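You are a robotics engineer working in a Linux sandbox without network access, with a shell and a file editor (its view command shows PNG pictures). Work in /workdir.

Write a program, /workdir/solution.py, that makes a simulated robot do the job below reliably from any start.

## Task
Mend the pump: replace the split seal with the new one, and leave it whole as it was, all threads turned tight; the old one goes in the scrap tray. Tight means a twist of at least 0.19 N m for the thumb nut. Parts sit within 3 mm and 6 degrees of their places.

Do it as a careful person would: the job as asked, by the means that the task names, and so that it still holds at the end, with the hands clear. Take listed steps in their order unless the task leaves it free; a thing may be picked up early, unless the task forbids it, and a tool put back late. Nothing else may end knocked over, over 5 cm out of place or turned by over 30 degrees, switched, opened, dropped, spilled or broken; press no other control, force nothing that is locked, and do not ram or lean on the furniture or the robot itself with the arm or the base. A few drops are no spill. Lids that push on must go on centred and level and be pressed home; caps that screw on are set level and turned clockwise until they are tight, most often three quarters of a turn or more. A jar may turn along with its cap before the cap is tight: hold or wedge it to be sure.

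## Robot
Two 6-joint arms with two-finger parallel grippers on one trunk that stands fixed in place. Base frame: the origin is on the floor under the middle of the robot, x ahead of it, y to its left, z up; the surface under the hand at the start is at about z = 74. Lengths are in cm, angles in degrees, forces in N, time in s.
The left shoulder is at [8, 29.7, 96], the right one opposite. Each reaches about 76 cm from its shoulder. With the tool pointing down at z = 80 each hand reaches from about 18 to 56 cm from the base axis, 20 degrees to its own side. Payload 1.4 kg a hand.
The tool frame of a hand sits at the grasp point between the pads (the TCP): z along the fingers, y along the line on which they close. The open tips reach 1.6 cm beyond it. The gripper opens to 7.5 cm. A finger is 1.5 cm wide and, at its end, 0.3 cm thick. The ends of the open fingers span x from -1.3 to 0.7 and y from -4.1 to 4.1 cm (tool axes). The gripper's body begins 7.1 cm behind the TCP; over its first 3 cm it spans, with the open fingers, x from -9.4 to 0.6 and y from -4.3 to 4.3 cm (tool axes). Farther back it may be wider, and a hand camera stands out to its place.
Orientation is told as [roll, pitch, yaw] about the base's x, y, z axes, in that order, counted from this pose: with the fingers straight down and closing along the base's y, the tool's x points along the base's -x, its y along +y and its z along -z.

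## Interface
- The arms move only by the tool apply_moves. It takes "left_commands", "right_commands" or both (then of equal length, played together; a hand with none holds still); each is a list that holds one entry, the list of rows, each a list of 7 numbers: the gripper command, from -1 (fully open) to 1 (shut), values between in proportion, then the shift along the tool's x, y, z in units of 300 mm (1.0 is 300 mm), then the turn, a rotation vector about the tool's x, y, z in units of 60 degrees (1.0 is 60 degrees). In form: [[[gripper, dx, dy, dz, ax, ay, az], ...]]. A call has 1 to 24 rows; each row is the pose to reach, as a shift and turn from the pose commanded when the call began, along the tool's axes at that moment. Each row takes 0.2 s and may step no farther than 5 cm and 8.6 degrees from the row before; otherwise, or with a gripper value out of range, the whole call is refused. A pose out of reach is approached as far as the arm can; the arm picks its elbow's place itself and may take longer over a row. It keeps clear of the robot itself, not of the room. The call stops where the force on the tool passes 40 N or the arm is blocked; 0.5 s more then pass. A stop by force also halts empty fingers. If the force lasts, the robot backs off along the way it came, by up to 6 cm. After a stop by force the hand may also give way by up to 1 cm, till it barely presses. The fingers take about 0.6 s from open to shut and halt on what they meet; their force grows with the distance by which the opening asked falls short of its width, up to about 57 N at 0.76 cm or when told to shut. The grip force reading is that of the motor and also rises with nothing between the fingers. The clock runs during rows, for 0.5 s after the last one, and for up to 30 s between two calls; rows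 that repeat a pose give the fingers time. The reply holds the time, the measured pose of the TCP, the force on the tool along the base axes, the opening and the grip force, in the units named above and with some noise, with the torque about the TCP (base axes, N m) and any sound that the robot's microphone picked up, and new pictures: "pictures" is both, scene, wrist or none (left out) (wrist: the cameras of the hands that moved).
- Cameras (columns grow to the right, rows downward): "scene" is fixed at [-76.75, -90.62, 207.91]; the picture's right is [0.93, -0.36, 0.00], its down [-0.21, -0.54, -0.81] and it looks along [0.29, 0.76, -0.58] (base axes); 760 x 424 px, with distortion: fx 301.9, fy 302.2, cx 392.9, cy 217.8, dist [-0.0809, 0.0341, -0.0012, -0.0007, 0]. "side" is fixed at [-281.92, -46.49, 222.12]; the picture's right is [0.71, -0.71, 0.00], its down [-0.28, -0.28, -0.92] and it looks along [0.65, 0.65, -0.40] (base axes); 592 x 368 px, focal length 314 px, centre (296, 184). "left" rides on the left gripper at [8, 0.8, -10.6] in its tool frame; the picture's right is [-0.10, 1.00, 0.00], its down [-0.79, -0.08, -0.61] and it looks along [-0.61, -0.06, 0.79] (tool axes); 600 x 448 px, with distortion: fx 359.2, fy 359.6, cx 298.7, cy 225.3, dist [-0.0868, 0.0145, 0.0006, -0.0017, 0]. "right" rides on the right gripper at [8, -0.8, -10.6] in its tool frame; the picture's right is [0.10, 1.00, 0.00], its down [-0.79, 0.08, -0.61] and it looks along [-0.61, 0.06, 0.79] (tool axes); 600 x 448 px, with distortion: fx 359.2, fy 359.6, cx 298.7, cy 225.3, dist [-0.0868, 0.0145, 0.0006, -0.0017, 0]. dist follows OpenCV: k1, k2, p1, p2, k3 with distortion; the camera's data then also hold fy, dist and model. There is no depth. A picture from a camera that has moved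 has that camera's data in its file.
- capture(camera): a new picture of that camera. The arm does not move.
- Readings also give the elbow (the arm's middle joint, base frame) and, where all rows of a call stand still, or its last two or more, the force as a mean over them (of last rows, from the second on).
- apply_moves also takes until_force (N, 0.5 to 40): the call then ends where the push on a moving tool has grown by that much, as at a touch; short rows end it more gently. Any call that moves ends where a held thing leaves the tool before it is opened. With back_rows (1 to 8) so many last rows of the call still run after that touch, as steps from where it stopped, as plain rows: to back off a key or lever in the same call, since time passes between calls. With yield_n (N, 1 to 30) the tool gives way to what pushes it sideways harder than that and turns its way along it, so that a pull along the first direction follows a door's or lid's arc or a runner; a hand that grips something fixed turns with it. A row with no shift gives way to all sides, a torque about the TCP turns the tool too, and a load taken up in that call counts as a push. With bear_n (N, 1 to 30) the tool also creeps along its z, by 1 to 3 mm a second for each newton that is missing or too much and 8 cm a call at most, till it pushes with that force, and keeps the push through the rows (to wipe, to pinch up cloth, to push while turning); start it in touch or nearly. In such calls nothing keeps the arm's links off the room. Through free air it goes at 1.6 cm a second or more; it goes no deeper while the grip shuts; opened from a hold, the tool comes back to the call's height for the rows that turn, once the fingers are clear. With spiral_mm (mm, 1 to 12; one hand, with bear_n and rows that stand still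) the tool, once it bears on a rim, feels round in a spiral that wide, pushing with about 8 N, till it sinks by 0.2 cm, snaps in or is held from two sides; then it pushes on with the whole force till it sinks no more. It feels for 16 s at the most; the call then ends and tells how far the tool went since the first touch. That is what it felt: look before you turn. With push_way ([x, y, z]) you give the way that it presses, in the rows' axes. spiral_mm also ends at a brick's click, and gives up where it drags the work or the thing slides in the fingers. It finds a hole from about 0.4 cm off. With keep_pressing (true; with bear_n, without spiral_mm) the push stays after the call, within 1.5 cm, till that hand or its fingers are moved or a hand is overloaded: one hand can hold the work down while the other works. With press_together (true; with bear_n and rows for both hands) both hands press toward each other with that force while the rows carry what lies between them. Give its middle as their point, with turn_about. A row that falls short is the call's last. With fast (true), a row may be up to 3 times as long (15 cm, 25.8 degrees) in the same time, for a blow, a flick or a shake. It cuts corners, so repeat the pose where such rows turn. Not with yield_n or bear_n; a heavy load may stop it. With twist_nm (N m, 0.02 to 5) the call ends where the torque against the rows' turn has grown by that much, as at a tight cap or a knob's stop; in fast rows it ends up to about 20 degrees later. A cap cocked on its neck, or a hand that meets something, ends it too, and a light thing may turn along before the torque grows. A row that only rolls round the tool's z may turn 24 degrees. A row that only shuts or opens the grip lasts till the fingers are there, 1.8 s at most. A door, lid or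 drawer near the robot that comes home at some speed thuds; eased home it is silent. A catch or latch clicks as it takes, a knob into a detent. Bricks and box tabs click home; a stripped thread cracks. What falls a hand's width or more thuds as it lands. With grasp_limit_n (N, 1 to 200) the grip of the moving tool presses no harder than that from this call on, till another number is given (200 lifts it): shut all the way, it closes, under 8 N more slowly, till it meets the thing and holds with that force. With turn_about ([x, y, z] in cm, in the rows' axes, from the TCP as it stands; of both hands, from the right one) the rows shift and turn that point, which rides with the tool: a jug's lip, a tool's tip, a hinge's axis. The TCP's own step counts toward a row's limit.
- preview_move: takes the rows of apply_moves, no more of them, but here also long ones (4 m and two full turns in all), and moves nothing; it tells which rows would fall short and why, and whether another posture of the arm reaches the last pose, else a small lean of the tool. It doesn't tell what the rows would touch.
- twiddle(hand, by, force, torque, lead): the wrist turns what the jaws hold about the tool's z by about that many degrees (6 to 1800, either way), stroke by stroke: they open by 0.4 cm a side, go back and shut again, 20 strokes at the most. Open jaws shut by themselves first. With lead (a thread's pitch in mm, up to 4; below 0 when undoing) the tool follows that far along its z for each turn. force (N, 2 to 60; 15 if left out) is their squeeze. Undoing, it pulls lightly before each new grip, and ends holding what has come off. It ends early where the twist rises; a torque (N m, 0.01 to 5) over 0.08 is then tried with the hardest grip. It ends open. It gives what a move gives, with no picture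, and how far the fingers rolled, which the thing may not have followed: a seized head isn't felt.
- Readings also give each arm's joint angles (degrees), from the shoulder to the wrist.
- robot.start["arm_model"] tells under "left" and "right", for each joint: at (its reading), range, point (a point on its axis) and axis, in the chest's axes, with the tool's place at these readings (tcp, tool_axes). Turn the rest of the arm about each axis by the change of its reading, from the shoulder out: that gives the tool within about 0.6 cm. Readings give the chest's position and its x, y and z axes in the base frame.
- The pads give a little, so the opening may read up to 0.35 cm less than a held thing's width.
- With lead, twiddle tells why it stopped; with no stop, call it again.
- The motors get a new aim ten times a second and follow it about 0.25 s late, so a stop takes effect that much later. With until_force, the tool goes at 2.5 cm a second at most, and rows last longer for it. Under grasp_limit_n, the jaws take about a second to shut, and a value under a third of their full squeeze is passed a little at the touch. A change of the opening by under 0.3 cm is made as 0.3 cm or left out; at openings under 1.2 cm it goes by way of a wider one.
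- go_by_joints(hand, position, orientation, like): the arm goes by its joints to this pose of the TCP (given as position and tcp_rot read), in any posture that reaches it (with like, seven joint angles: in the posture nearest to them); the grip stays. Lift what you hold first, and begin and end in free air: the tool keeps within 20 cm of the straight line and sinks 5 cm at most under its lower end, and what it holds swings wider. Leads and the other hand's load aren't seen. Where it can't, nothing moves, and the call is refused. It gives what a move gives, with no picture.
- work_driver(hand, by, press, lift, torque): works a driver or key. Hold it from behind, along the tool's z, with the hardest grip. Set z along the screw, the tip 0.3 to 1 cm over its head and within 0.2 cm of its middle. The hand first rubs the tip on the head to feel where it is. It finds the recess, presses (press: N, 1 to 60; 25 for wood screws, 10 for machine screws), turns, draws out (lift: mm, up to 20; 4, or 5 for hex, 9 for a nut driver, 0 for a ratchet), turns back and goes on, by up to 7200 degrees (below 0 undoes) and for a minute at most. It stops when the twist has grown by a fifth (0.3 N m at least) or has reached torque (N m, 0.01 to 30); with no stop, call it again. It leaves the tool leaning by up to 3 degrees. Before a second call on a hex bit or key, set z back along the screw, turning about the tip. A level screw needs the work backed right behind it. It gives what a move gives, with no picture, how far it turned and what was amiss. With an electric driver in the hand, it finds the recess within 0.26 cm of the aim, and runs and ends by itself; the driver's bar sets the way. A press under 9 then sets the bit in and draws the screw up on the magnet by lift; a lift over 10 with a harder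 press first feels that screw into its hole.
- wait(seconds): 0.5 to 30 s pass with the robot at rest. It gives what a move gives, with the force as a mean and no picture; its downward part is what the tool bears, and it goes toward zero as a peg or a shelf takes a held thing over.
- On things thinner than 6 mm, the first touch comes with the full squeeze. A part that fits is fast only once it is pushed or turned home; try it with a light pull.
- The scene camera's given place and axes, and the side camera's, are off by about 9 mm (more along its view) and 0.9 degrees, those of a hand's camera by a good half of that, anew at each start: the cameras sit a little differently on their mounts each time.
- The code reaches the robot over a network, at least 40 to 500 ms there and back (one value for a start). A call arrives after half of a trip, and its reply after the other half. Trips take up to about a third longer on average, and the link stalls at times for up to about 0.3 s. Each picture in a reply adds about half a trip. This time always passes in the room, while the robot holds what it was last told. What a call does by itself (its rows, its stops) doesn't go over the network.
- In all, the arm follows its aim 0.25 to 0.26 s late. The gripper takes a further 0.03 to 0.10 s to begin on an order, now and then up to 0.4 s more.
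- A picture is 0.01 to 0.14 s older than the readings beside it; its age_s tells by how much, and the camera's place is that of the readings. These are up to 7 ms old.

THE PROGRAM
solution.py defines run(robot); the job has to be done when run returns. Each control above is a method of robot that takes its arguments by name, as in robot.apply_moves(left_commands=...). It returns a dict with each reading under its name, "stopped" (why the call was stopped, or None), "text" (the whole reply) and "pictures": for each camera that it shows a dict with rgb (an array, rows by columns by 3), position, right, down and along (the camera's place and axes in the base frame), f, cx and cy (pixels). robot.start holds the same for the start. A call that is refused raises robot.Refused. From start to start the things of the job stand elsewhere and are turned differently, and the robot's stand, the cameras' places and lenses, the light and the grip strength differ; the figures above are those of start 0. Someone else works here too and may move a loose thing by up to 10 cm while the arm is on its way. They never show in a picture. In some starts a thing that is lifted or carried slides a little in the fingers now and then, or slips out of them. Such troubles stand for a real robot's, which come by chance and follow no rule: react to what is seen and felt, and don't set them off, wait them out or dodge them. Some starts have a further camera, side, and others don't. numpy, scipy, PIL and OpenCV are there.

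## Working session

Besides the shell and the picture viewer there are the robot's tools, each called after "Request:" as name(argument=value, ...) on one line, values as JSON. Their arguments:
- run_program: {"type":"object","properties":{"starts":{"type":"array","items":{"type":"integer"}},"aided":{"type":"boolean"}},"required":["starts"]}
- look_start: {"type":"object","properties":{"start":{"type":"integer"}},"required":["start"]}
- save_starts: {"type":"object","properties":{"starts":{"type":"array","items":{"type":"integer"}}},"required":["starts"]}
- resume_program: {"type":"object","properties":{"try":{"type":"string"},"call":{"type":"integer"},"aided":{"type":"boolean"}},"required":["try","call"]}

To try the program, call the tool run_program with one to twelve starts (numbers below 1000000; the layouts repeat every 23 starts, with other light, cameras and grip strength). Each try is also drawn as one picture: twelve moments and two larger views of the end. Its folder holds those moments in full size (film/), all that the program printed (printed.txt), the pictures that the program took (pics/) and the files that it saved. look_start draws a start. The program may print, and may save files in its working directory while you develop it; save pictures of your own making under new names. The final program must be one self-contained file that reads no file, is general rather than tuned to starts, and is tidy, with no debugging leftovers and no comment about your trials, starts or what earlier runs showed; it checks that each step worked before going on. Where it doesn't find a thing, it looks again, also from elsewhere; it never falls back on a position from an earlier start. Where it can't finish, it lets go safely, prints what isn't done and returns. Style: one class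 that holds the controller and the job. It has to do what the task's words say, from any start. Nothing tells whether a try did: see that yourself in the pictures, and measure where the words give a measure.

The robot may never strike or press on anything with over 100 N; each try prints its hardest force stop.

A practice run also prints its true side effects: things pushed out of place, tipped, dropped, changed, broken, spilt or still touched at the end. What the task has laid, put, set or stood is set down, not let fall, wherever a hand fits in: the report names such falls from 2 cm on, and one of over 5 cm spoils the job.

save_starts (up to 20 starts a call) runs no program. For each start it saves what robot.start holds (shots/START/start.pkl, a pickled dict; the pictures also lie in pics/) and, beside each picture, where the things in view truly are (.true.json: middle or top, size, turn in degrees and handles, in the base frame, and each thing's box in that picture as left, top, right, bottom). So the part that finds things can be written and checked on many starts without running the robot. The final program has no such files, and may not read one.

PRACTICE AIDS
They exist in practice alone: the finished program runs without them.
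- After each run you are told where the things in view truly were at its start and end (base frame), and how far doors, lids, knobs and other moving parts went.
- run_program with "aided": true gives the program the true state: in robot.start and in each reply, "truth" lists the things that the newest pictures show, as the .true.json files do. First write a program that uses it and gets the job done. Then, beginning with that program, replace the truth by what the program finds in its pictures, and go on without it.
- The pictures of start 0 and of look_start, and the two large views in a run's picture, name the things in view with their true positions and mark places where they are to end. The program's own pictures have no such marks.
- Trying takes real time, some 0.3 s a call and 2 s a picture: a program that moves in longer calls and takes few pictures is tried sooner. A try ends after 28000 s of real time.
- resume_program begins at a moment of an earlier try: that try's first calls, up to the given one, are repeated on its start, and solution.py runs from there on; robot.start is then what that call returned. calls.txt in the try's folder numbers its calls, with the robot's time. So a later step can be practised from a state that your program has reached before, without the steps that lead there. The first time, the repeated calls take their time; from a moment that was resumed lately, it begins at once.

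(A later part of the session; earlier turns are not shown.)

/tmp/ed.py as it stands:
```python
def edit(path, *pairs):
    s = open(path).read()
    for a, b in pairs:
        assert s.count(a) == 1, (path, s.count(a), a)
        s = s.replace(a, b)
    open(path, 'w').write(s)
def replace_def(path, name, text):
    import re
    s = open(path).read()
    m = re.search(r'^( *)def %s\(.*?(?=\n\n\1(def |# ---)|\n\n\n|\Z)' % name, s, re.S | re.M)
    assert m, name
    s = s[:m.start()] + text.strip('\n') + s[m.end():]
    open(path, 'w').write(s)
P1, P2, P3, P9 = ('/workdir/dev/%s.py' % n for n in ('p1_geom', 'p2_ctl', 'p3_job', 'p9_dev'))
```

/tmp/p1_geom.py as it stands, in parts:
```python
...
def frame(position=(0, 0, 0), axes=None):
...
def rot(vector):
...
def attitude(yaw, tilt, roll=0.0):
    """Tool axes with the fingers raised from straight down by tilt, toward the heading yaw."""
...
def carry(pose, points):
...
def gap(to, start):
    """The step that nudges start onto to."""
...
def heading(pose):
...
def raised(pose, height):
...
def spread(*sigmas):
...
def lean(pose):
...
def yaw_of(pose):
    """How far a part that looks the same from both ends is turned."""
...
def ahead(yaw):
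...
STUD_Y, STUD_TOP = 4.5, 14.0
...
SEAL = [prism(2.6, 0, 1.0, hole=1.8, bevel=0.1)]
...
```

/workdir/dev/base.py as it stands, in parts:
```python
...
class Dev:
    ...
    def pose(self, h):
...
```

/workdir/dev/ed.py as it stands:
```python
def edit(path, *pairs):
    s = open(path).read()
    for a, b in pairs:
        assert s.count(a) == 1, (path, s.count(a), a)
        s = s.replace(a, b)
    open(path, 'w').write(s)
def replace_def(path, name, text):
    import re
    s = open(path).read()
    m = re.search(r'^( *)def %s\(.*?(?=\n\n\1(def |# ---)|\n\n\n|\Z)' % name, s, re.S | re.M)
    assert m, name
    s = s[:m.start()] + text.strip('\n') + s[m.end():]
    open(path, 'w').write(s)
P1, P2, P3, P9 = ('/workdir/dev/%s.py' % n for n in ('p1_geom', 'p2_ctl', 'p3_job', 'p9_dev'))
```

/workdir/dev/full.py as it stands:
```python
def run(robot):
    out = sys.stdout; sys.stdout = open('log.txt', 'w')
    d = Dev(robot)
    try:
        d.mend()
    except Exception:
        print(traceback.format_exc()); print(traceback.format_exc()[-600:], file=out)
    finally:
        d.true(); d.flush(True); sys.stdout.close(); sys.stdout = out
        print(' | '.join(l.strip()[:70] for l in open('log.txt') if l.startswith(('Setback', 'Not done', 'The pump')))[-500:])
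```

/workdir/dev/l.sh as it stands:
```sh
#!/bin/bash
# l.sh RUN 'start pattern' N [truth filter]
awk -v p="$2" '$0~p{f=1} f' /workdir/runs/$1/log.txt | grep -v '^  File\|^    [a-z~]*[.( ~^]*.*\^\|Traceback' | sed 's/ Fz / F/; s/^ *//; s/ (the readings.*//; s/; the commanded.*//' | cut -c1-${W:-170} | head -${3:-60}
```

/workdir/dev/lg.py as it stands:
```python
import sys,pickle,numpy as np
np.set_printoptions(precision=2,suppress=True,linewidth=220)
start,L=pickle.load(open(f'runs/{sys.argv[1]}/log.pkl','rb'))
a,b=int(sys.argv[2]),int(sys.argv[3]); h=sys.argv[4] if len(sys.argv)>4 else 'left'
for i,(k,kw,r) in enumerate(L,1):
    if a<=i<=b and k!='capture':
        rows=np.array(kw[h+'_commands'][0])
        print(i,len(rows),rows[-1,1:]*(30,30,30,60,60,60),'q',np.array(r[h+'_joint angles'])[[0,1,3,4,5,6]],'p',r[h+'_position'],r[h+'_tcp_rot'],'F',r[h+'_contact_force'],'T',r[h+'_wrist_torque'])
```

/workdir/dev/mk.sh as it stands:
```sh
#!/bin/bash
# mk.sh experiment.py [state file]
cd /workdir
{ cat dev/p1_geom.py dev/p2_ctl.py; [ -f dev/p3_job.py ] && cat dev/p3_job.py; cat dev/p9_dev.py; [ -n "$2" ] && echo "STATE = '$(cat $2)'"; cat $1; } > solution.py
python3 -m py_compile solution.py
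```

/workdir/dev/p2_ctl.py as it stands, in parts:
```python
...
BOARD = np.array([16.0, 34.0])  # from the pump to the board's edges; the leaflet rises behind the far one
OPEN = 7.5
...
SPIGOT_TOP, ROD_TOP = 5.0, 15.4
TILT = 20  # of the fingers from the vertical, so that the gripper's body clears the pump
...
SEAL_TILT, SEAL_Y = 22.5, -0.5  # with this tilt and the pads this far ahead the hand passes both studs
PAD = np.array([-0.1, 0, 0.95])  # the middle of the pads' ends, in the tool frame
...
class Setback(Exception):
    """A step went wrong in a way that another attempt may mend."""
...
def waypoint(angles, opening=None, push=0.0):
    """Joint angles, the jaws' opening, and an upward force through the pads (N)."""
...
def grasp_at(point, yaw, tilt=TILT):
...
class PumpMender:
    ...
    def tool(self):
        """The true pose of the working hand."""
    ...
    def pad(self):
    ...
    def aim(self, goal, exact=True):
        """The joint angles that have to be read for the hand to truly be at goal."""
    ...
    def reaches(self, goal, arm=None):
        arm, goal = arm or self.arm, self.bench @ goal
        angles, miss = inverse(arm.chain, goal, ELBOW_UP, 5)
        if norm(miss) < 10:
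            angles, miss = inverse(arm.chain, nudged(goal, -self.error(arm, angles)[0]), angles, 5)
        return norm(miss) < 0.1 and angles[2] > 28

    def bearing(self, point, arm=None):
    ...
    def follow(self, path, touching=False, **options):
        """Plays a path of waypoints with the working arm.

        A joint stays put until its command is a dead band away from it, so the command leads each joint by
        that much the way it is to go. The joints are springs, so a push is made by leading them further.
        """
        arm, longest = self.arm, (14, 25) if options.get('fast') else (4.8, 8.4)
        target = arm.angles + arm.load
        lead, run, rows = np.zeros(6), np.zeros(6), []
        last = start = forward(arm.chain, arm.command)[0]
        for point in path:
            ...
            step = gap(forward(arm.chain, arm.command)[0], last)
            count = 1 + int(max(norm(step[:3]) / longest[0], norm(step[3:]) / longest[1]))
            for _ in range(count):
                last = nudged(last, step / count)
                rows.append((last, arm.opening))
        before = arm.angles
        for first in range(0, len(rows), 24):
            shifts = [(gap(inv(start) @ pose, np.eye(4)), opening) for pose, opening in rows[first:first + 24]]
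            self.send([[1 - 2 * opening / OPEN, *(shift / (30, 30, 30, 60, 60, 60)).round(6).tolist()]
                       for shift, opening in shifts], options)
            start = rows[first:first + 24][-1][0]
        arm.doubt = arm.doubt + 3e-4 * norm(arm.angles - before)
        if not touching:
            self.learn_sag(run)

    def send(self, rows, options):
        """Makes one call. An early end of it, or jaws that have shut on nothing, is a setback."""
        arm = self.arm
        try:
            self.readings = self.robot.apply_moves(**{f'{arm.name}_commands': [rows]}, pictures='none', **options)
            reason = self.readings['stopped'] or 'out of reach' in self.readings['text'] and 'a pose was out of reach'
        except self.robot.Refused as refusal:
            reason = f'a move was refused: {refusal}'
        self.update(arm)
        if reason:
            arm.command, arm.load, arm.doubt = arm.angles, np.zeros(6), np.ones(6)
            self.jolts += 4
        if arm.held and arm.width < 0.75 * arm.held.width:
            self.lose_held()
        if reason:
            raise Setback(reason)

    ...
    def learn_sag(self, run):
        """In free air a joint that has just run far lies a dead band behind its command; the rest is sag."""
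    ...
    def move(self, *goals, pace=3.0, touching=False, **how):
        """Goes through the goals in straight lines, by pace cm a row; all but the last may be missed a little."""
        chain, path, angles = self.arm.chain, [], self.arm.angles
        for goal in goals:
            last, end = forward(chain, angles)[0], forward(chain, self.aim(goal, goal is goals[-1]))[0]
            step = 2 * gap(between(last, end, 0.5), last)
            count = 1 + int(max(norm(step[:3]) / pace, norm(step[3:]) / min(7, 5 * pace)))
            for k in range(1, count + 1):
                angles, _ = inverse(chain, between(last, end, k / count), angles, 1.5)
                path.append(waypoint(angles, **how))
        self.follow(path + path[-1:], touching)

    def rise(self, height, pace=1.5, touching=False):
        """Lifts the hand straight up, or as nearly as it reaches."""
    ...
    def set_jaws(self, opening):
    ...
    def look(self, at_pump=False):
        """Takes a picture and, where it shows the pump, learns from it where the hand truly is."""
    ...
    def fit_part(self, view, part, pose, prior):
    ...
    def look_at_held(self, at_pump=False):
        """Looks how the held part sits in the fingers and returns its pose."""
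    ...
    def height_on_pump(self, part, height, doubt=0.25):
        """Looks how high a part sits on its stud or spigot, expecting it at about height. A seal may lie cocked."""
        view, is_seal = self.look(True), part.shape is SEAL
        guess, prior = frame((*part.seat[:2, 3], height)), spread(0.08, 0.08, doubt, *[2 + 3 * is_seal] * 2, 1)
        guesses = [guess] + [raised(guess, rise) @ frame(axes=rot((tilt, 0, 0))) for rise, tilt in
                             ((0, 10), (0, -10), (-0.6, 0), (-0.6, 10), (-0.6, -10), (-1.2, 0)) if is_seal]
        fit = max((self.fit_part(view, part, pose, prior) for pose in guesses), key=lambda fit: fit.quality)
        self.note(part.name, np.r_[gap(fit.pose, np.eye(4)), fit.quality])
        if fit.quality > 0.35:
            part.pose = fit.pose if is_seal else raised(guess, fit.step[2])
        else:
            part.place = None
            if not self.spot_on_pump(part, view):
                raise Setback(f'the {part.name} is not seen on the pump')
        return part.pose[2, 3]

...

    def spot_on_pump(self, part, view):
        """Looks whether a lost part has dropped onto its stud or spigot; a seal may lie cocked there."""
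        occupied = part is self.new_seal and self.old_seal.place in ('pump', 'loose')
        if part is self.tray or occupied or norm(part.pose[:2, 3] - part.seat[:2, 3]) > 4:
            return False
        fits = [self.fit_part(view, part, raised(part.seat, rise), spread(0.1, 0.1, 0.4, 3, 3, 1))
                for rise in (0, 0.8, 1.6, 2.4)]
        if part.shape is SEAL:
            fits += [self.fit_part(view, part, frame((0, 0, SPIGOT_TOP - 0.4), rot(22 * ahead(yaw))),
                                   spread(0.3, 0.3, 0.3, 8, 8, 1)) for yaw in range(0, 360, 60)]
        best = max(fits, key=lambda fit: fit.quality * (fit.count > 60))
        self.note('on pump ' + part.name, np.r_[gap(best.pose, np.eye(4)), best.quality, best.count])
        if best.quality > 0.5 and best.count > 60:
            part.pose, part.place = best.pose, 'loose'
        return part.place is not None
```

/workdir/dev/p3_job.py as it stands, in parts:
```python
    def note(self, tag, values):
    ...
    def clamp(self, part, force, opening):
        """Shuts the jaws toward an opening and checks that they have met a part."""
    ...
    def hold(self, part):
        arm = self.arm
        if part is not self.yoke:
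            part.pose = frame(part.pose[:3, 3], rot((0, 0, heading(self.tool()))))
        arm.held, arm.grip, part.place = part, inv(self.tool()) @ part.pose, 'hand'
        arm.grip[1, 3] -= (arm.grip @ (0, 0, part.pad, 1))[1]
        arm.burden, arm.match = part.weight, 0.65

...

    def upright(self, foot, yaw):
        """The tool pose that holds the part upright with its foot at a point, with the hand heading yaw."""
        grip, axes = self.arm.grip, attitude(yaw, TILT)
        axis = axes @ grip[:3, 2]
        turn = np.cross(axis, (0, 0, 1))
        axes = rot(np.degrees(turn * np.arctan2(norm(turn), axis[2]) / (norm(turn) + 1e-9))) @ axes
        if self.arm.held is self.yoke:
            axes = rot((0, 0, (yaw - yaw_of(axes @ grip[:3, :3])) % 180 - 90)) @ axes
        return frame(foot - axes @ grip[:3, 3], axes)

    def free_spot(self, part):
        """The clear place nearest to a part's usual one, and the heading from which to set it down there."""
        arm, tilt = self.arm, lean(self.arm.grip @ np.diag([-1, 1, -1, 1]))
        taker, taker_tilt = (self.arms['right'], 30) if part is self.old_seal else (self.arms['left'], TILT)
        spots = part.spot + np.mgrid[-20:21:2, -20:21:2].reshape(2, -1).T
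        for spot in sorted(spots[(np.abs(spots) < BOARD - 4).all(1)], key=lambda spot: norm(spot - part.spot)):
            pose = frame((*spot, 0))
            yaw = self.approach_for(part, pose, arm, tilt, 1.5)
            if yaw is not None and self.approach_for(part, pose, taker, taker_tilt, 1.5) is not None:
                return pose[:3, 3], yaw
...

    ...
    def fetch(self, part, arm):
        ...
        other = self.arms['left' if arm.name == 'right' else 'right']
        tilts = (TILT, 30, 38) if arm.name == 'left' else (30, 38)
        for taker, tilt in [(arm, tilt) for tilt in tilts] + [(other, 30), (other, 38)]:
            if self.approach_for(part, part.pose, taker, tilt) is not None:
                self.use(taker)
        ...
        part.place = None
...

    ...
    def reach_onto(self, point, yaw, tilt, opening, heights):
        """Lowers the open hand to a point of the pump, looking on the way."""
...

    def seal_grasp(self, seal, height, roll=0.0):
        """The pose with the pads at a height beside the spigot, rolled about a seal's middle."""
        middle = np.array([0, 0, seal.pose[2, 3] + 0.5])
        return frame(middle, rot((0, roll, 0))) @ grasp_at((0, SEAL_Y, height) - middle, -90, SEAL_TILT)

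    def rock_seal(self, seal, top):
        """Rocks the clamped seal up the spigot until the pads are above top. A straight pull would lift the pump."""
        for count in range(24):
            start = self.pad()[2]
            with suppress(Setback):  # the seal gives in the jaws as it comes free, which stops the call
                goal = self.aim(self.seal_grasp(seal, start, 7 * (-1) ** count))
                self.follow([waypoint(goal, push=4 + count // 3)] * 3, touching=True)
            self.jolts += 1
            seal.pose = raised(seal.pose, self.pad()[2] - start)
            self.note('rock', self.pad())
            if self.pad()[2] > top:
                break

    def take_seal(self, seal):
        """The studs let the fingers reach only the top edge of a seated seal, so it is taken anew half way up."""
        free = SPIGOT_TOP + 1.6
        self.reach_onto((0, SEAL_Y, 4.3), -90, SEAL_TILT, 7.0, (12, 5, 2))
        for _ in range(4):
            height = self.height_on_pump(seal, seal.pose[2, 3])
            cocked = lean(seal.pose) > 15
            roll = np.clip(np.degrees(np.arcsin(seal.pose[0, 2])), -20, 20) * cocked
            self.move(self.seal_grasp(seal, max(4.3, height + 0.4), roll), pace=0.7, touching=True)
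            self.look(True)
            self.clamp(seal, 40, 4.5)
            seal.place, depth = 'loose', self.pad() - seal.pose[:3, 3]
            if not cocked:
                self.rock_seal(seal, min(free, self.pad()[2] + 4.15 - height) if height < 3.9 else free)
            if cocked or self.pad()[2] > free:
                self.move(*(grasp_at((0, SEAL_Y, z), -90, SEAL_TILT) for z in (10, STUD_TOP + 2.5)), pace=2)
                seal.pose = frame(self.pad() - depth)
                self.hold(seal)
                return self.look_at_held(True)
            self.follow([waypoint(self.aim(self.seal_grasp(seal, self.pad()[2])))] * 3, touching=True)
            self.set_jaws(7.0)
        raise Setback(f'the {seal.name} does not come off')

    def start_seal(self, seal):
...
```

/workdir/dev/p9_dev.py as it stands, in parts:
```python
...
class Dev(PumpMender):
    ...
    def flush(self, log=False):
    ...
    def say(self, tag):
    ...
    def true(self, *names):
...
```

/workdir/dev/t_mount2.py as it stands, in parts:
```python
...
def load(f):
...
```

```bash
cd /workdir; cat > /tmp/a.py <<'EOF'
import pickle, numpy as np, re
exec(open('dev/p1_geom.py').read()); exec(open('dev/p2_ctl.py').read().split('class Setback')[0]); 
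np.set_printoptions(precision=0, suppress=True, linewidth=200)
out = pickle.load(open('runs/037_start1/prev.pkl', 'rb'))
bad = np.array(['body' in o[-1] for o in out]); Q = np.array([o[3] for o in out])
G = [frame(o[0], attitude(o[1], o[2])) @ frame(-PAD) for o in out]
def rad(pt): return np.array([norm(carry(g, pt)[:2]) for g in G])
for name, pt in dict(tcp=(0,0,0), cam=(8,0,-10.6), wrist=(-4.4,0,-14), w2=(-4.4, 0, -22), mid=(2,0,-14)).items():
    r = rad(pt); m = bad & (Q[:, 2] < 143)
    print(name, 'max r of bad', r[m].max().round(1), 'good lost', ((~bad) & (r < r[m].max()) & (Q[:, 2] < 143)).sum(), 'of', ((~bad) & (Q[:, 2] < 143)).sum())
r = np.minimum(rad((8, 0, -10.6)), rad((-4.4, 0, -22)))
for o, b, x, g in sorted(zip(out, bad, r, G), key=lambda e: e[0][3][2]):
    if b and x > 22 and o[3][2] < 156: print(o[0], round(o[1]), o[2], o[3], 'r %.0f' % x, 'cam', carry(g, (8, 0, -10.6)), re.findall(r'short by ([\d.]+)', o[-1])[-1:])
EOF
python3 /tmp/a.py | head -60
```

```text
tcp max r of bad 54.9 good lost 169 of 210
cam max r of bad 55.9 good lost 185 of 210
wrist max r of bad 54.4 good lost 169 of 210
w2 max r of bad 53.7 good lost 169 of 210
mid max r of bad 54.4 good lost 177 of 210
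[29. -7. 76.] 31 20 [ 60.  48.  86.  47. 110.  92.] r 23 cam [ 19. -13.  84.] ['1.1']
[20. -2. 86.] -107 30 [ 61.   8. 123.  26.  69. -42.] r 23 cam [23. 10. 92.] ['0.7']
[23. -4. 76.] -100 30 [ 59.  29. 124.   3.  71. -37.] r 24 cam [25.  8. 82.] ['1.6']
[22. -0. 76.] -98 20 [ 60.  27. 125.  12.  78. -36.] r 23 cam [24. 11. 84.] ['3.8']
[19.  1. 86.] -109 38 [ 55.   1. 135.  21.  60. -48.] r 25 cam [24. 14. 90.] ['0.7']
[23.  4. 76.] -85 20 [ 56.  21. 135.   7.  80. -28.] r 24 cam [22. 15. 84.] ['0.5']
[15. 21. 97.] -42 30 [ 49. -54. 136.  68.  93.   6.] r 27 cam [  5.  29. 103.] ['0.6']
[20.  9. 86.] -89 20 [ 53.  -7. 137.  34.  78. -35.] r 24 cam [20. 21. 94.] ['0.7']
[23.  6. 76.] -95 20 [ 53.  19. 138.   8.  77. -41.] r 25 cam [24. 18. 84.] ['3.1']
[21. 46. 79.] -41 30 [ -60.    9.  141.   36.   61. -102.] r 54 cam [11. 55. 85.] ['1.7']
[29. 47. 76.] 16 20 [-39.  17. 141.   3.  82. -22.] r 47 cam [18. 44. 84.] ['1.4']
[20. 13. 86.] -64 20 [ 50. -16. 144.  32.  85. -13.] r 24 cam [15. 23. 94.] ['0.9']
[29. 17. 76.] -4 20 [ 31.  14. 145.   3.  99.  25.] r 25 cam [18. 18. 84.] ['1.9']
[19. 53. 76.] 74 20 [-58.  13. 147.   1.  95.  15.] r 44 cam [16. 41. 84.] ['2.5']
[29.  8. 79.] -30 38 [ 48.   8. 151. -16. 101.  14.] r 23 cam [17. 15. 83.] ['3.4']
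[22. 23. 86.] -35 20 [ 22. -28. 151.  37.  86. -12.] r 32 cam [13. 29. 94.] ['0.8']
[16. 56. 79.] 89 30 [-65.   3. 152.  -2. 102.  21.] r 46 cam [15. 43. 85.] ['1.6']
[20. 42. 76.] -55 20 [ -48.    8.  153.   25.   71. -104.] r 49 cam [13. 52. 84.] ['3.6']
[22.  8. 79.] -94 38 [ 41.   4. 153.  -2.  61. -46.] r 30 cam [23. 22. 83.] ['2.2']
[17. 29. 86.] -82 30 [ -19.  -32.  153.   65.   61. -103.] r 40 cam [16. 41. 92.] ['2.8']
[22. 32. 86.] 7 20 [ -7. -34. 154.  40.  90.  -0.] r 32 cam [10. 31. 94.] ['4.5']
[25. 55. 76.] 57 38 [-52.  17. 154. -28.  93.   4.] r 47 cam [18. 44. 80.] ['5.2']
[17. 56. 76.] 65 30 [-67.  12. 154. -16.  89.  -2.] r 46 cam [12. 44. 82.] ['2.4']
[28. 22. 76.] -1 20 [ 22.   8. 154.  -0.  97.  20.] r 28 cam [16. 22. 84.] ['2.5']
[21. 40. 79.] -39 38 [-58.   0. 154.  31.  52. -98.] r 48 cam [11. 48. 83.] ['0.8']
[17. 49. 76.] 26 20 [-63.   7. 154.   2.  78. -35.] r 45 cam [ 7. 44. 84.] ['1.5']
[27. 29. 76.] 45 20 [  8.   6. 155.   6. 106.  51.] r 28 cam [19. 21. 84.] ['1.1']
[19. 25. 86.] -2 20 [ 24. -39. 155.  45.  97.  21.] r 26 cam [ 8. 25. 94.] ['5.5']
[20. 45. 76.] -6 20 [-53.   5. 156.   8.  73. -57.] r 47 cam [ 8. 47. 84.] ['3.9']
[24. 16. 76.] -29 20 [ 40.   6. 156.  -2.  94.  10.] r 25 cam [14. 21. 84.] ['2.6']
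```

```bash
cd /workdir; cat >> /tmp/a.py <<'EOF'
print('---')
for R in (24, 25, 26):
  for E in (134, 136, 138, 140):
    ok = (rad((8, 0, -10.6)) > R) & (rad((-4.4, 0, -22)) > R) & (Q[:, 2] < E); ok2 = (rad((2, 0, -16)) > R) & (Q[:, 2] < E)
    print(R, E, 'false ok', (ok & bad).sum(), 'kept', (ok & ~bad).sum(), '| one point', (ok2 & bad).sum(), (ok2 & ~bad).sum())
EOF
python3 /tmp/a.py | sed -n '/---/,$p'
cat > /tmp/e3.py <<'EOF'
exec(open('/workdir/dev/ed.py').read())
edit(P2, ("from xxx", "") if False else ('''        return norm(miss) < 0.1 and angles[2] > 28
''', '''        off_trunk = norm(carry(goal, [(8, 0, -10.6), (-4.4, 0, -22)])[:, :2], axis=1).min()  # camera and wrist
        return norm(miss) < 0.1 and 28 < angles[2] < 138 and off_trunk > 25
'''),
('''            self.send([[1 - 2 * opening / OPEN, *(shift / (30, 30, 30, 60, 60, 60)).round(6).tolist()]
                       for shift, opening in shifts], options)
''', '''            if not self.send([[1 - 2 * opening / OPEN, *(shift / (30, 30, 30, 60, 60, 60)).round(6).tolist()]
                              for shift, opening in shifts], options):
                return False
'''),
('''            self.learn_sag(run)

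''', '''            self.learn_sag(run)
        return True

'''),
('''        """Plays a path of waypoints with the working arm.
''', '''        """Plays a path of waypoints with the working arm and tells whether it got through.
'''),
('''        """Makes one call. An early end of it, or jaws that have shut on nothing, is a setback."""
''', '''        """Makes one call. An early end is a setback, unless the fingers merely came off what they had touched."""
'''),
('''        if reason:
            raise Setback(reason)
''', '''        if reason and (arm.held or 'left the tool' not in reason):
            raise Setback(reason)
        return not reason
'''),
('''        self.follow(path + path[-1:], touching)

    def rise''', '''        if not self.follow(path + path[-1:], touching):
            self.move(goals[-1], pace=pace, touching=touching, **how)

    def rise'''),
('''        if fit.quality > 0.35:
            part.pose = fit.pose if is_seal''', '''        if fit.quality > 0.35 + 0.1 * is_seal:
            part.pose = fit.pose if is_seal'''))
replace_def(P2, 'spot_on_pump', '''    def spot_on_pump(self, part, view):
        """Looks whether a lost part has dropped onto its stud or spigot; a seal may lie askew across the spigot."""
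        near = part.shape is SEAL or norm(part.pose[:2, 3] - part.seat[:2, 3]) < 4
        if part is self.tray or not near or part is self.new_seal and self.old_seal.place in ('pump', 'loose'):
            return False
        fits = [self.fit_part(view, part, raised(part.seat, rise), spread(0.1, 0.1, 0.4, 3, 3, 1))
                for rise in (0, 0.8, 1.6, 2.4)]
        for aside, tilt in ((0.2, 20), (1.2, 29)) if part.shape is SEAL else ():
            middles = [frame(aside * ahead(yaw) + (0, 0, 4.9), rot(tilt * ahead(yaw + 90))) for yaw in range(0, 360, 45)]
            fits += [self.fit_part(view, part, middle @ frame((0, 0, -0.5)), spread(0.35, 0.35, 0.3, 8, 8, 1))
                     for middle in middles]
        best = max(fits, key=lambda fit: fit.quality * (fit.count > 60))
        self.note('on pump ' + part.name, np.r_[gap(best.pose, np.eye(4)), best.quality, best.count])
        if best.quality > 0.5 and best.count > 60:
            part.pose, part.place = best.pose, 'loose'
        return part.place is not None
''')
edit(P3, ('''        if part is not self.yoke:
            part.pose = frame(part.pose[:3, 3], rot((0, 0, heading(self.tool()))))
''', '''        if part is not self.yoke:
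            x, y = np.cross(self.tool()[:3, 1], part.pose[:3, 2]) @ part.pose[:3, :2]
            part.pose = part.pose @ frame(axes=rot((0, 0, np.degrees(np.arctan2(y, x)))))
'''),
('''        arm, tilt = self.arm, lean(self.arm.grip @ np.diag([-1, 1, -1, 1]))
''', '''        arm, tilt = self.arm, lean(self.upright(np.zeros(3), 0) @ np.diag([-1, 1, -1, 1]))
'''),
('''        spots = part.spot + np.mgrid[-20:21:2, -20:21:2].reshape(2, -1).T
        for spot in sorted(spots[(np.abs(spots) < BOARD - 4).all(1)], key=lambda spot: norm(spot - part.spot)):
''', '''        usual = np.add(part.spot, (0.6 * (49 - self.bench[0, 3]), 0))  # further out where the pump is near the robot
        spots = usual + np.mgrid[-20:21:2, -20:21:2].reshape(2, -1).T
        for spot in sorted(spots[(np.abs(spots) < BOARD - 4).all(1)], key=lambda spot: norm(spot - usual)):
'''),
('''        tilts = (TILT, 30, 38) if arm.name == 'left' else (30, 38)
        for taker, tilt in [(arm, tilt) for tilt in tilts] + [(other, 30), (other, 38)]:
''', '''        tilts = (TILT, 30, 38, 10) if arm.name == 'left' else (30, 38, TILT, 10)
        for taker, tilt in [(taker, tilt) for taker in (arm, other) for tilt in tilts]:
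'''))
replace_def(P3, 'upright', '''    def upright(self, foot, yaw):
        """The tool pose that holds the part as upright as the hand can, with its foot at a point, heading yaw."""
        grip = self.arm.grip
        x, y, z = grip[:3, 2]
        tilt, roll = np.degrees(np.arctan2(-x, -z)), np.degrees(np.arcsin(y))
        axes = rot(np.clip(roll, -10, 10) * ahead(yaw)) @ attitude(yaw, np.clip(tilt, 5, 40))
        if self.arm.held is self.yoke:
            axes = rot((0, 0, (yaw - yaw_of(axes @ grip[:3, :3])) % 180 - 90)) @ axes
        return frame(foot - axes @ grip[:3, 3], axes)
''')
replace_def(P3, 'seal_grasp', '''    def seal_grasp(self, seal, height, roll=0.0):
        """The pose with the pads at a height beside a seal on the pump, rolled about its middle."""
        middle = carry(seal.pose, (0, 0, 0.5))
        x, y = middle[:2] if lean(seal.pose) > 15 else (0, 0)
        y = np.clip(y, -1.0, 1.1)
        grasp = grasp_at((x, y + SEAL_Y, height), -90, SEAL_TILT - 5.5 * y)
        return frame(middle, rot((0, roll, 0))) @ frame(-middle) @ grasp
''')
replace_def(P3, 'rock_seal', '''    def rock_seal(self, seal, top):
        """Rocks the clamped seal up the spigot until the pads are above top. A straight pull would lift the pump."""
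        firm = self.arm.width - 0.12  # once it is out of its seat, the seal gives in the jaws
        for count in range(24):
            start, roll = self.pad()[2], 7 * (-1) ** count * (self.arm.width > firm or count % 3 == 0)
            self.follow([waypoint(self.aim(self.seal_grasp(seal, start, roll)), push=4 + count // 3)] * 3, True)
            self.jolts += 1
            seal.pose = raised(seal.pose, self.pad()[2] - start)
            self.note('rock', np.r_[self.pad(), roll])
            if self.pad()[2] > top:
                break
''')
replace_def(P3, 'take_seal', '''    def take_seal(self, seal):
        """The studs let the fingers reach only the top edge of a seated seal, so it is taken anew half way up."""
        free = SPIGOT_TOP + 1.4
        self.reach_onto((0, SEAL_Y, 4.3), -90, SEAL_TILT, 7.0, (12, 5, 3.2))
        for attempt in range(4):
            height, askew = self.height_on_pump(seal, seal.pose[2, 3]), lean(seal.pose) > 15
            seated = height < 3.9 and not askew
            for z in (6.4 + 0.8 * askew, 4.3 if askew else max(4.3, height + 0.4))[attempt > 0:]:
                self.move(self.seal_grasp(seal, z), pace=0.7, touching=z < 6)
                self.look(True)
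            self.clamp(seal, 40, 4.5 if seated or attempt > 1 else 4.75)
            seal.place, depth = 'loose', self.pad() - seal.pose[:3, 3]
            if not askew:
                self.rock_seal(seal, self.pad()[2] + 4.15 - height if seated else free)
            if askew or self.pad()[2] > free:
                self.move(*(self.seal_grasp(seal, z) for z in (10, STUD_TOP + 2.5)), pace=2)
                seal.pose = frame(self.pad() - depth, seal.pose[:3, :3])
                self.hold(seal)
                return self.look_at_held(True)
            self.follow([waypoint(self.aim(self.seal_grasp(seal, self.pad()[2])))] * 3, touching=True)
            self.set_jaws(7.0)
        raise Setback(f'the {seal.name} does not come off')
''')
EOF
python3 /tmp/e3.py; cat > /tmp/b.py <<'EOF'
exec(open('/workdir/dev/p1_geom.py').read())
np.set_printoptions(precision=3, suppress=True)
for t, r, yaw in ((20, 0, 0), (28, 5, -90), (12, -7, 40)):
    grip = inv(frame(axes=rot(r * ahead(0)) @ attitude(0, t)))
    x, y, z = grip[:3, 2]
    tilt, roll = np.degrees(np.arctan2(-x, -z)), np.degrees(np.arcsin(y))
    print(tilt, roll, rot(roll * ahead(yaw)) @ attitude(yaw, tilt) @ grip[:3, 2])
EOF
python3 /tmp/b.py; ls runs/036_start10/state_*
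```

```text
---
24 134 false ok 1 kept 113 | one point 3 122
24 136 false ok 2 kept 125 | one point 5 134
24 138 false ok 4 kept 135 | one point 7 144
24 140 false ok 5 kept 146 | one point 8 155
25 134 false ok 0 kept 105 | one point 1 117
25 136 false ok 1 kept 116 | one point 2 129
25 138 false ok 2 kept 126 | one point 4 139
25 140 false ok 2 kept 136 | one point 5 150
26 134 false ok 0 kept 102 | one point 0 113
26 136 false ok 0 kept 113 | one point 1 124
26 138 false ok 1 kept 122 | one point 3 134
26 140 false ok 1 kept 132 | one point 4 145
20.0 0.0 [0. 0. 1.]
28.0 5.0 [0. 0. 1.]
12.0 -7.0000000000000036 [-0.  0.  1.]
runs/036_start10/state_104.txt
runs/036_start10/state_11.txt
runs/036_start10/state_111.txt
runs/036_start10/state_121.txt
runs/036_start10/state_129.txt
runs/036_start10/state_158.txt
runs/036_start10/state_163.txt
runs/036_start10/state_202.txt
runs/036_start10/state_3.txt
runs/036_start10/state_44.txt
runs/036_start10/state_51.txt
runs/036_start10/state_7.txt
runs/036_start10/state_86.txt
runs/036_start10/state_94.txt
```

```bash
cd /workdir; sed -i 's/28 < angles\[2\] < 138 and off_trunk > 25/28 < angles[2] < 137 and off_trunk > 26/' dev/p2_ctl.py; dev/mk.sh dev/full.py runs/036_start10/state_163.txt
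```

```text
(no output)
```

Request:
resume_program(try="036_start10", call=163, aided=true)

```text
start 10: the program ran to its end; ended at 446 s after 57 calls; force stops 0; side effects: none; picture: runs/038_start10/film.png
truly, at the start (base frame, cm): new seal middle [58.9, 8.7, 75.3], turned 143.0 degrees; pump cylinder middle [49.0, 21.0, 82.2], turned -90.0 degrees; pump piston middle [49.0, 21.0, 85.0], turned -90.0 degrees; stroke spacer middle [49.0, 21.0, 82.2], turned -90.0 degrees; guide bush middle [49.0, 21.0, 86.0], turned -90.0 degrees; pump yoke middle [49.0, 21.0, 86.9], turned -90.0 degrees; thumb nut middle [49.0, 25.5, 88.2], turned -90.0 degrees; thumb nut middle [49.0, 16.5, 88.2], turned -90.0 degrees; split seal middle [49.0, 21.0, 78.5], turned -90.0 degrees; scrap tray top [58.0, -5.5, 75.2], turned -90.0 degrees; orange cloth middle [44.4, -27.3, 76.5], its own corners [[53.0, -24.8, 74.5], [51.2, -31.8, 74.5], [47.8, -31.5, 75.0], [38.3, -19.0, 74.5]], 26% lying open; cloth tray middle [46.0, -27.5, 75.2], turned -90.0 degrees; valve block middle [49.0, 21.0, 81.8], turned -90.0 degrees; scrap tray middle [58.0, -5.5, 76.2], turned -90.0 degrees; service board middle [49.0, 21.0, 74.4], turned -90.0 degrees
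truly, at the end (base frame, cm): new seal middle [58.9, 8.7, 75.3], turned 143.0 degrees; pump cylinder middle [40.4, 34.1, 78.0], turned -90.0 degrees; pump piston middle [40.4, 34.1, 80.8], turned -90.0 degrees; stroke spacer middle [40.5, 34.1, 78.0], turned -90.0 degrees; guide bush middle [40.5, 34.1, 81.8], turned -90.0 degrees; pump yoke middle [49.9, 38.1, 75.3], turned -90.0 degrees; thumb nut middle [40.2, 47.9, 75.6], turned -158.0 degrees; thumb nut middle [40.0, 41.9, 75.6], turned -37.0 degrees; split seal middle [49.5, 21.0, 79.7], turned -100.0 degrees; scrap tray top [58.0, -5.5, 75.2], turned -90.0 degrees; valve block middle [49.0, 21.0, 81.8], turned -90.0 degrees; service board middle [49.0, 21.0, 74.4], turned -90.0 degrees; pump leaflet middle [75.5, 19.5, 87.3], turned -90.0 degrees; orange cloth middle [44.4, -27.3, 76.5], its own corners [[53.0, -24.8, 74.5], [51.2, -31.8, 74.5], [47.8, -31.5, 75.0], [38.3, -19.0, 74.5]], 26% lying open; cloth tray middle [46.0, -27.5, 75.2], turned -90.0 degrees; scrap tray middle [58.0, -5.5, 76.2], turned -90.0 degrees
truly, parts that move: pink mailer back wall turns from 90 (shut) to 0 (open) degrees: -0 at the start, -0 to -0 on the way, -0 at the end; pink mailer right outer wall turns from 90 (shut) to 0 (open) degrees: -0 at the start, -0 to -0 on the way, -0 at the end
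Traceback (most recent call last):
  File "solution.py", line 1714, in run
    d.mend()
    ~~~~~~^^
  File "solution.py", line 1600, in mend
    self.attempt(*steps[0][1:])
    ~~~~~~~~~~~~^^^^^^^^^^^^^^^
  File "solution.py", line 1662, in attempt
    r = super().attempt(*a); self.done += 1
  File "solution.py", line 1578, in attempt
    self.back_off()
    ~~~~~~~~~~~~~^^
  File "solution.py", line 1670, in back_off
    if self.fails > 2 or self.total > 7: raise RuntimeError('dev limit')
                                         ^^^^^^^^^^^^^^^^^^^^^^^^^^^^^^^
RuntimeError: dev limit

Setback: the old seal slipped out of the fingers. | Setback: the old seal slipped out of the fingers. | Setback: the old seal slipped out of the fingers.
```

```bash
cd /workdir; dev/l.sh 038_start10 '>>' 32 | sed 's/truth.*split/split/'
```

```text
>> old seal: None -> board call 163 t 355.3 left
on pump old seal 1 0.15 4.37 -4.33 31.6 -1.08 0.78 115 F-1.3 w 7.5 v65 r0.51/609
split 1.2,0.2,4.9 t29; block 0,0,7 y-90
>> old seal: loose -> board call 165 t 357.4 left
old seal -0.01 -0.03 3.97 -2.79 -3.06 -0.25 0.14 F1.1 w 7.0 v69 r0.58/295
on pump old seal 0.93 0.14 4.48 -4.2 28.86 -1.05 0.66 122 F1.1 w 7.0 v69 r0.58/295
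[call 178 stopped: stopped in row 3 (left hand): the held thing left the tool
Setback: the old seal slipped out of the fingers.
split 0.5,0,4.9 t29; block 0,0,7 y-90
split 0.5,0,4.9 t29; block 0,0,7 y-90
>> old seal: None -> board call 183 t 385.3 left
on pump old seal 0.59 -0.09 4.1 -3.57 29.28 -0.89 0.74 120 F0.8 w 7.48 v74 r0.57/696
split 0.5,0,4.9 t29; block 0,0,7 y-90
>> old seal: loose -> board call 185 t 389.3 left
old seal 0.05 -0.02 3.05 3.11 5.18 0 0.2 F0.4 w 6.97 v78 r0.57/335
on pump old seal 0.22 -0.1 4.43 -3.71 29.16 -0.63 0.53 113 F0.4 w 6.97 v78 r0.57/335
[call 198 stopped: stopped in row 4 (left hand): the held thing left the tool
Setback: the old seal slipped out of the fingers.
split 0.4,0,4.9 t28; block 0,0,7 y-90
split 0.4,0,4.9 t28; block 0,0,7 y-90
>> old seal: None -> board call 203 t 417.7 left
on pump old seal 0.57 -0.09 4.06 -4.36 28.2 -1.08 0.75 121 F1.3 w 7.46 v83 r0.56/696
split 0.4,0,4.9 t28; block 0,0,7 y-90
>> old seal: loose -> board call 205 t 421.7 left
old seal 0.15 0.03 3.38 13.33 1.79 -0.14 0.23 F1.9 w 6.95 v87 r0.52/359
on pump old seal 0.18 -0.04 4.46 -4.68 28.39 -0.8 0.52 114 F1.9 w 6.95 v87 r0.52/359
[call 218 stopped: stopped in row 4 (left hand): the held thing left the tool
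Setback: the old seal slipped out of the fingers.
d.mend()
self.attempt(*steps[0][1:])
r = super().attempt(*a); self.done += 1
self.back_off()
```

```bash
cd /workdir; python3 dev/lg.py 038_start10 1 18 | sed 's/.*q \[/[/' | cut -c1-170; python3 -c "
import pickle
s,L=pickle.load(open('runs/038_start10/log.pkl','rb')); print([(i+164, r['left_gripper_width'], r['left_gripper_force']) for i,(k,kw,r) in enumerate(L[:18]) if k!='capture'])"; python3 dev/show.py 038_start10 3 1 150,450,100,400 69 71 72
```

```text
[ 26.7 -11.3 115.4  57.6  88.6  -0.6] p [28.56, 18.28, 97.51] [-1.2, -18.3, -27.3] F [0.0, 0.5, -1.3] T [-0.04, -0.03, 0.02]
[  8.5  38.7  66.4  73.   66.7 -80.8] p [48.99, 20.94, 91.66] [-1.8, -23.3, -89.4] F [-6.0, -0.3, -1.2] T [0.0, -0.03, 0.01]
[  8.4  41.3  78.2  58.7  66.7 -80.9] p [48.9, 21.08, 84.55] [-2.0, -23.3, -89.3] F [-0.4, -1.0, 1.4] T [0.03, 0.05, 0.02]
[  8.3  42.6  80.3  55.2  66.5 -80.8] p [48.94, 21.09, 82.77] [-2.0, -23.5, -89.0] F [0.0, -0.8, 1.1] T [0.05, 0.05, -0.04]
[  8.   45.2  76.1  56.6  67.3 -81.2] p [50.21, 21.31, 82.55] [-1.5, -22.8, -89.3] F [-8.8, 0.1, -1.0] T [-0.03, -0.09, 0.02]
[  8.2  47.4  78.3  52.5  67.  -81.1] p [50.15, 21.15, 80.04] [-1.7, -23.0, -89.3] F [4.2, 0.9, 3.0] T [-0.24, 0.04, -0.1]
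[  8.1  47.4  78.3  53.4  66.9 -81.1] p [49.79, 21.24, 80.06] [-2.7, -22.9, -88.8] F [1.0, -0.1, 0.1] T [0.01, 0.08, 0.01]
[  8.2  44.2  71.6  62.   67.3 -81.5] p [50.55, 21.17, 85.21] [-1.3, -22.8, -89.8] F [0.2, -0.1, 0.3] T [-0.01, -0.01, -0.02]
[  8.3  41.4  61.2  75.3  67.6 -81.4] p [50.1, 21.29, 91.87] [-1.3, -22.4, -89.8] F [-1.1, 0.4, -1.8] T [-0.05, -0.04, -0.03]
[  8.2  41.5  61.   75.4  67.8 -81.4] p [50.14, 21.35, 91.9] [-1.3, -22.2, -89.8] F [-2.4, -0.1, -0.9] T [0.0, -0.04, 0.02]
[(164, 7.5, 0.0), (166, 7.0, 0.0), (168, 7.0, 0.0), (170, 7.0, 0.0), (173, 7.0, 0.2), (175, 7.02, 0.6), (177, 4.88, 11.7), (178, 4.69, 0.1), (179, 4.69, 0.1), (181, 5.87, 0.0)]
```

View /workdir/pics/s.png

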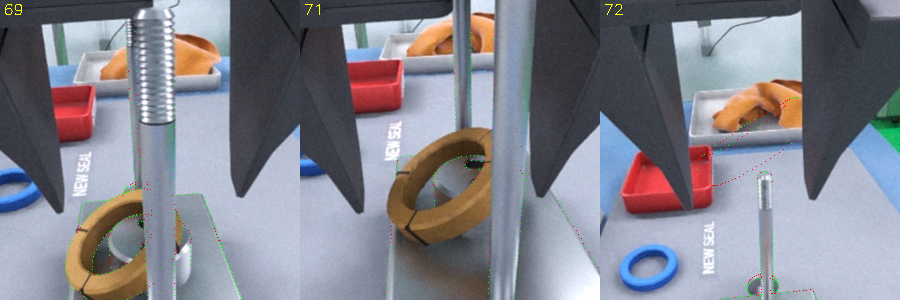

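```bash
cd /workdir; cat > dev/x_askew.py <<'EOF'
def run(robot):
    d = Dev(robot); seal = d.old_seal
    d.reach_onto((0, SEAL_Y, 4.3), -90, SEAL_TILT, 7.0, (12, 5, 3.2))
    for opening, roll in ((4.3, 8), (3.7, 8), (4.3, 0), (3.7, 0)):
        d.height_on_pump(seal, 4.5); d.true('split', 'block')
        r = roll * np.sign(seal.pose[0, 2])
        for z in (7.2, 4.3):
            d.move(d.seal_grasp(seal, z, r), pace=0.7, touching=z < 6, opening=7.0); d.look(True)
        d.say('down')
        d.follow([waypoint(d.arm.angles, opening)] * 7, touching=True, grasp_limit_n=40); d.look(); d.say('clamp'); d.true('split', 'block')
        for z in (5.5, 6.5, 8):
            d.move(d.seal_grasp(seal, z, r), pace=0.5, touching=True); d.look(); d.say('lift'); d.true('split', 'block')
        if [t for t in d.robot.truth if t['name'] == 'split seal'][0]['centre'][2] > 81.5: break
        d.set_jaws(7.0)
    d.flush(True)
EOF
dev/mk.sh dev/x_askew.py runs/038_start10/state_165.txt
```

```text
(no output)
```

Request:
resume_program(try="038_start10", call=165, aided=true)

```text
start 10: the program ran to its end; ended at 385 s after 20 calls; force stops 0; side effects: pmp worn is still touched; picture: runs/039_start10/film.png
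truly, at the start (base frame, cm): new seal middle [58.9, 8.7, 75.3], turned 143.0 degrees; pump cylinder middle [49.0, 21.0, 82.2], turned -90.0 degrees; pump piston middle [49.0, 21.0, 85.0], turned -90.0 degrees; stroke spacer middle [49.0, 21.0, 82.2], turned -90.0 degrees; guide bush middle [49.0, 21.0, 86.0], turned -90.0 degrees; pump yoke middle [49.0, 21.0, 86.9], turned -90.0 degrees; thumb nut middle [49.0, 25.5, 88.2], turned -90.0 degrees; thumb nut middle [49.0, 16.5, 88.2], turned -90.0 degrees; split seal middle [49.0, 21.0, 78.5], turned -90.0 degrees; scrap tray top [58.0, -5.5, 75.2], turned -90.0 degrees; orange cloth middle [44.4, -27.3, 76.5], its own corners [[53.0, -24.8, 74.5], [51.2, -31.8, 74.5], [47.8, -31.5, 75.0], [38.3, -19.0, 74.5]], 26% lying open; cloth tray middle [46.0, -27.5, 75.2], turned -90.0 degrees; valve block middle [49.0, 21.0, 81.8], turned -90.0 degrees; scrap tray middle [58.0, -5.5, 76.2], turned -90.0 degrees; service board middle [49.0, 21.0, 74.4], turned -90.0 degrees
truly, at the end (base frame, cm): new seal middle [58.9, 8.7, 75.3], turned 143.0 degrees; pump cylinder middle [40.4, 34.1, 78.0], turned -90.0 degrees; pump piston middle [40.4, 34.1, 80.8], turned -90.0 degrees; guide bush middle [40.5, 34.1, 81.8], turned -90.0 degrees; pump yoke middle [49.9, 38.1, 75.3], turned -90.0 degrees; thumb nut middle [40.2, 47.9, 75.6], turned -158.0 degrees; thumb nut middle [40.0, 41.9, 75.6], turned -37.0 degrees; split seal middle [50.8, 21.3, 82.5], turned -98.0 degrees; scrap tray top [58.0, -5.5, 75.2], turned -90.0 degrees; valve block middle [49.0, 21.0, 81.8], turned -91.0 degrees; service board middle [49.0, 21.0, 74.4], turned -90.0 degrees; pump leaflet middle [75.5, 19.5, 87.3], turned -90.0 degrees; scrap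 tray middle [58.0, -5.5, 76.2], turned -90.0 degrees; orange cloth middle [44.4, -27.3, 76.5], its own corners [[53.0, -24.8, 74.5], [51.2, -31.8, 74.5], [47.8, -31.5, 75.0], [38.3, -19.0, 74.5]], 26% lying open; cloth tray middle [46.0, -27.5, 75.2], turned -90.0 degrees; pink mailer right outer wall middle [53.5, 16.4, 50.1], turned to -0.0 degrees (shut 90.0, open 0.0)
truly, parts that move: pink mailer right outer wall turns from 90 (shut) to 0 (open) degrees: -0 at the start, -0 to -0 on the way, -0 at the end
    old seal 0.01 -0.03 4.51 -9.38 -1.37 -0.11 0.17 Fz 1.4 w 7.0 v69 r0.48/333
    on pump old seal 0.91 0.02 4.45 -3.94 28.94 -0.98 0.64 127 Fz 1.4 w 7.0 v69 r0.48/333
     truth split 1.2,0.2,4.9 t29; block 0,0,7 y-90
down [ 0.95 -0.1   5.13] yaw -86.6 tilt 22.4 roll -8.8 w 7.0 0.4 F [1.7, 0.2, 2.2] T [-0.12, 0.01, -0.02] sl [ 0.14  1.37  0.17 -0.71 -0.3   0.29] t 373.3
clamp [ 1.07 -0.04  5.14] yaw -86.9 tilt 22.5 roll -8.4 w 5.5 33.8 F [1.2, -0.3, -0.9] T [0.01, -0.46, 0.08] sl [ 0.12  0.12 -0.16  0.3  -0.    0.29] t 376.1
     truth split 1.2,0.2,4.9 t29; block 0,0,7 y-90
lift [ 1.06 -0.11  5.13] yaw -87.0 tilt 22.2 roll -9.1 w 5.5 34.6 F [-7.2, 1.0, -3.7] T [-0.6, -0.44, -0.01] sl [ 0.14  0.21 -1.67  1.75  0.88  0.89] t 378.2
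     truth split 1.2,0.2,4.9 t29; block 0,0,7 y-90 t1
   [call 181 stopped: stopped in row 6 (left hand): the held thing left the tool; the commanded pose is now the measured one]
lift [1.24 0.03 7.26] yaw -86.0 tilt 21.9 roll -8.9 w 4.27 2.3 F [1.5, 1.5, 1.1] T [-0.2, -0.09, -0.1] sl [ 0.14  0.13  0.16 -0.92 -0.68  0.31] t 382.3
     truth split 1.2,0.4,6.6 t33; block 0,0,7 y-91
lift [1.78 0.06 8.38] yaw -86.6 tilt 22.0 roll -8.8 w 4.27 2.9 F [-5.1, -0.4, -0.1] T [-0.01, 0.0, -0.04] sl [ 0.01  0.66 -0.75  0.93 -0.02 -0.41] t 384.7
     truth split 1.8,0.3,7.7 t32; block 0,0,7 y-91
```

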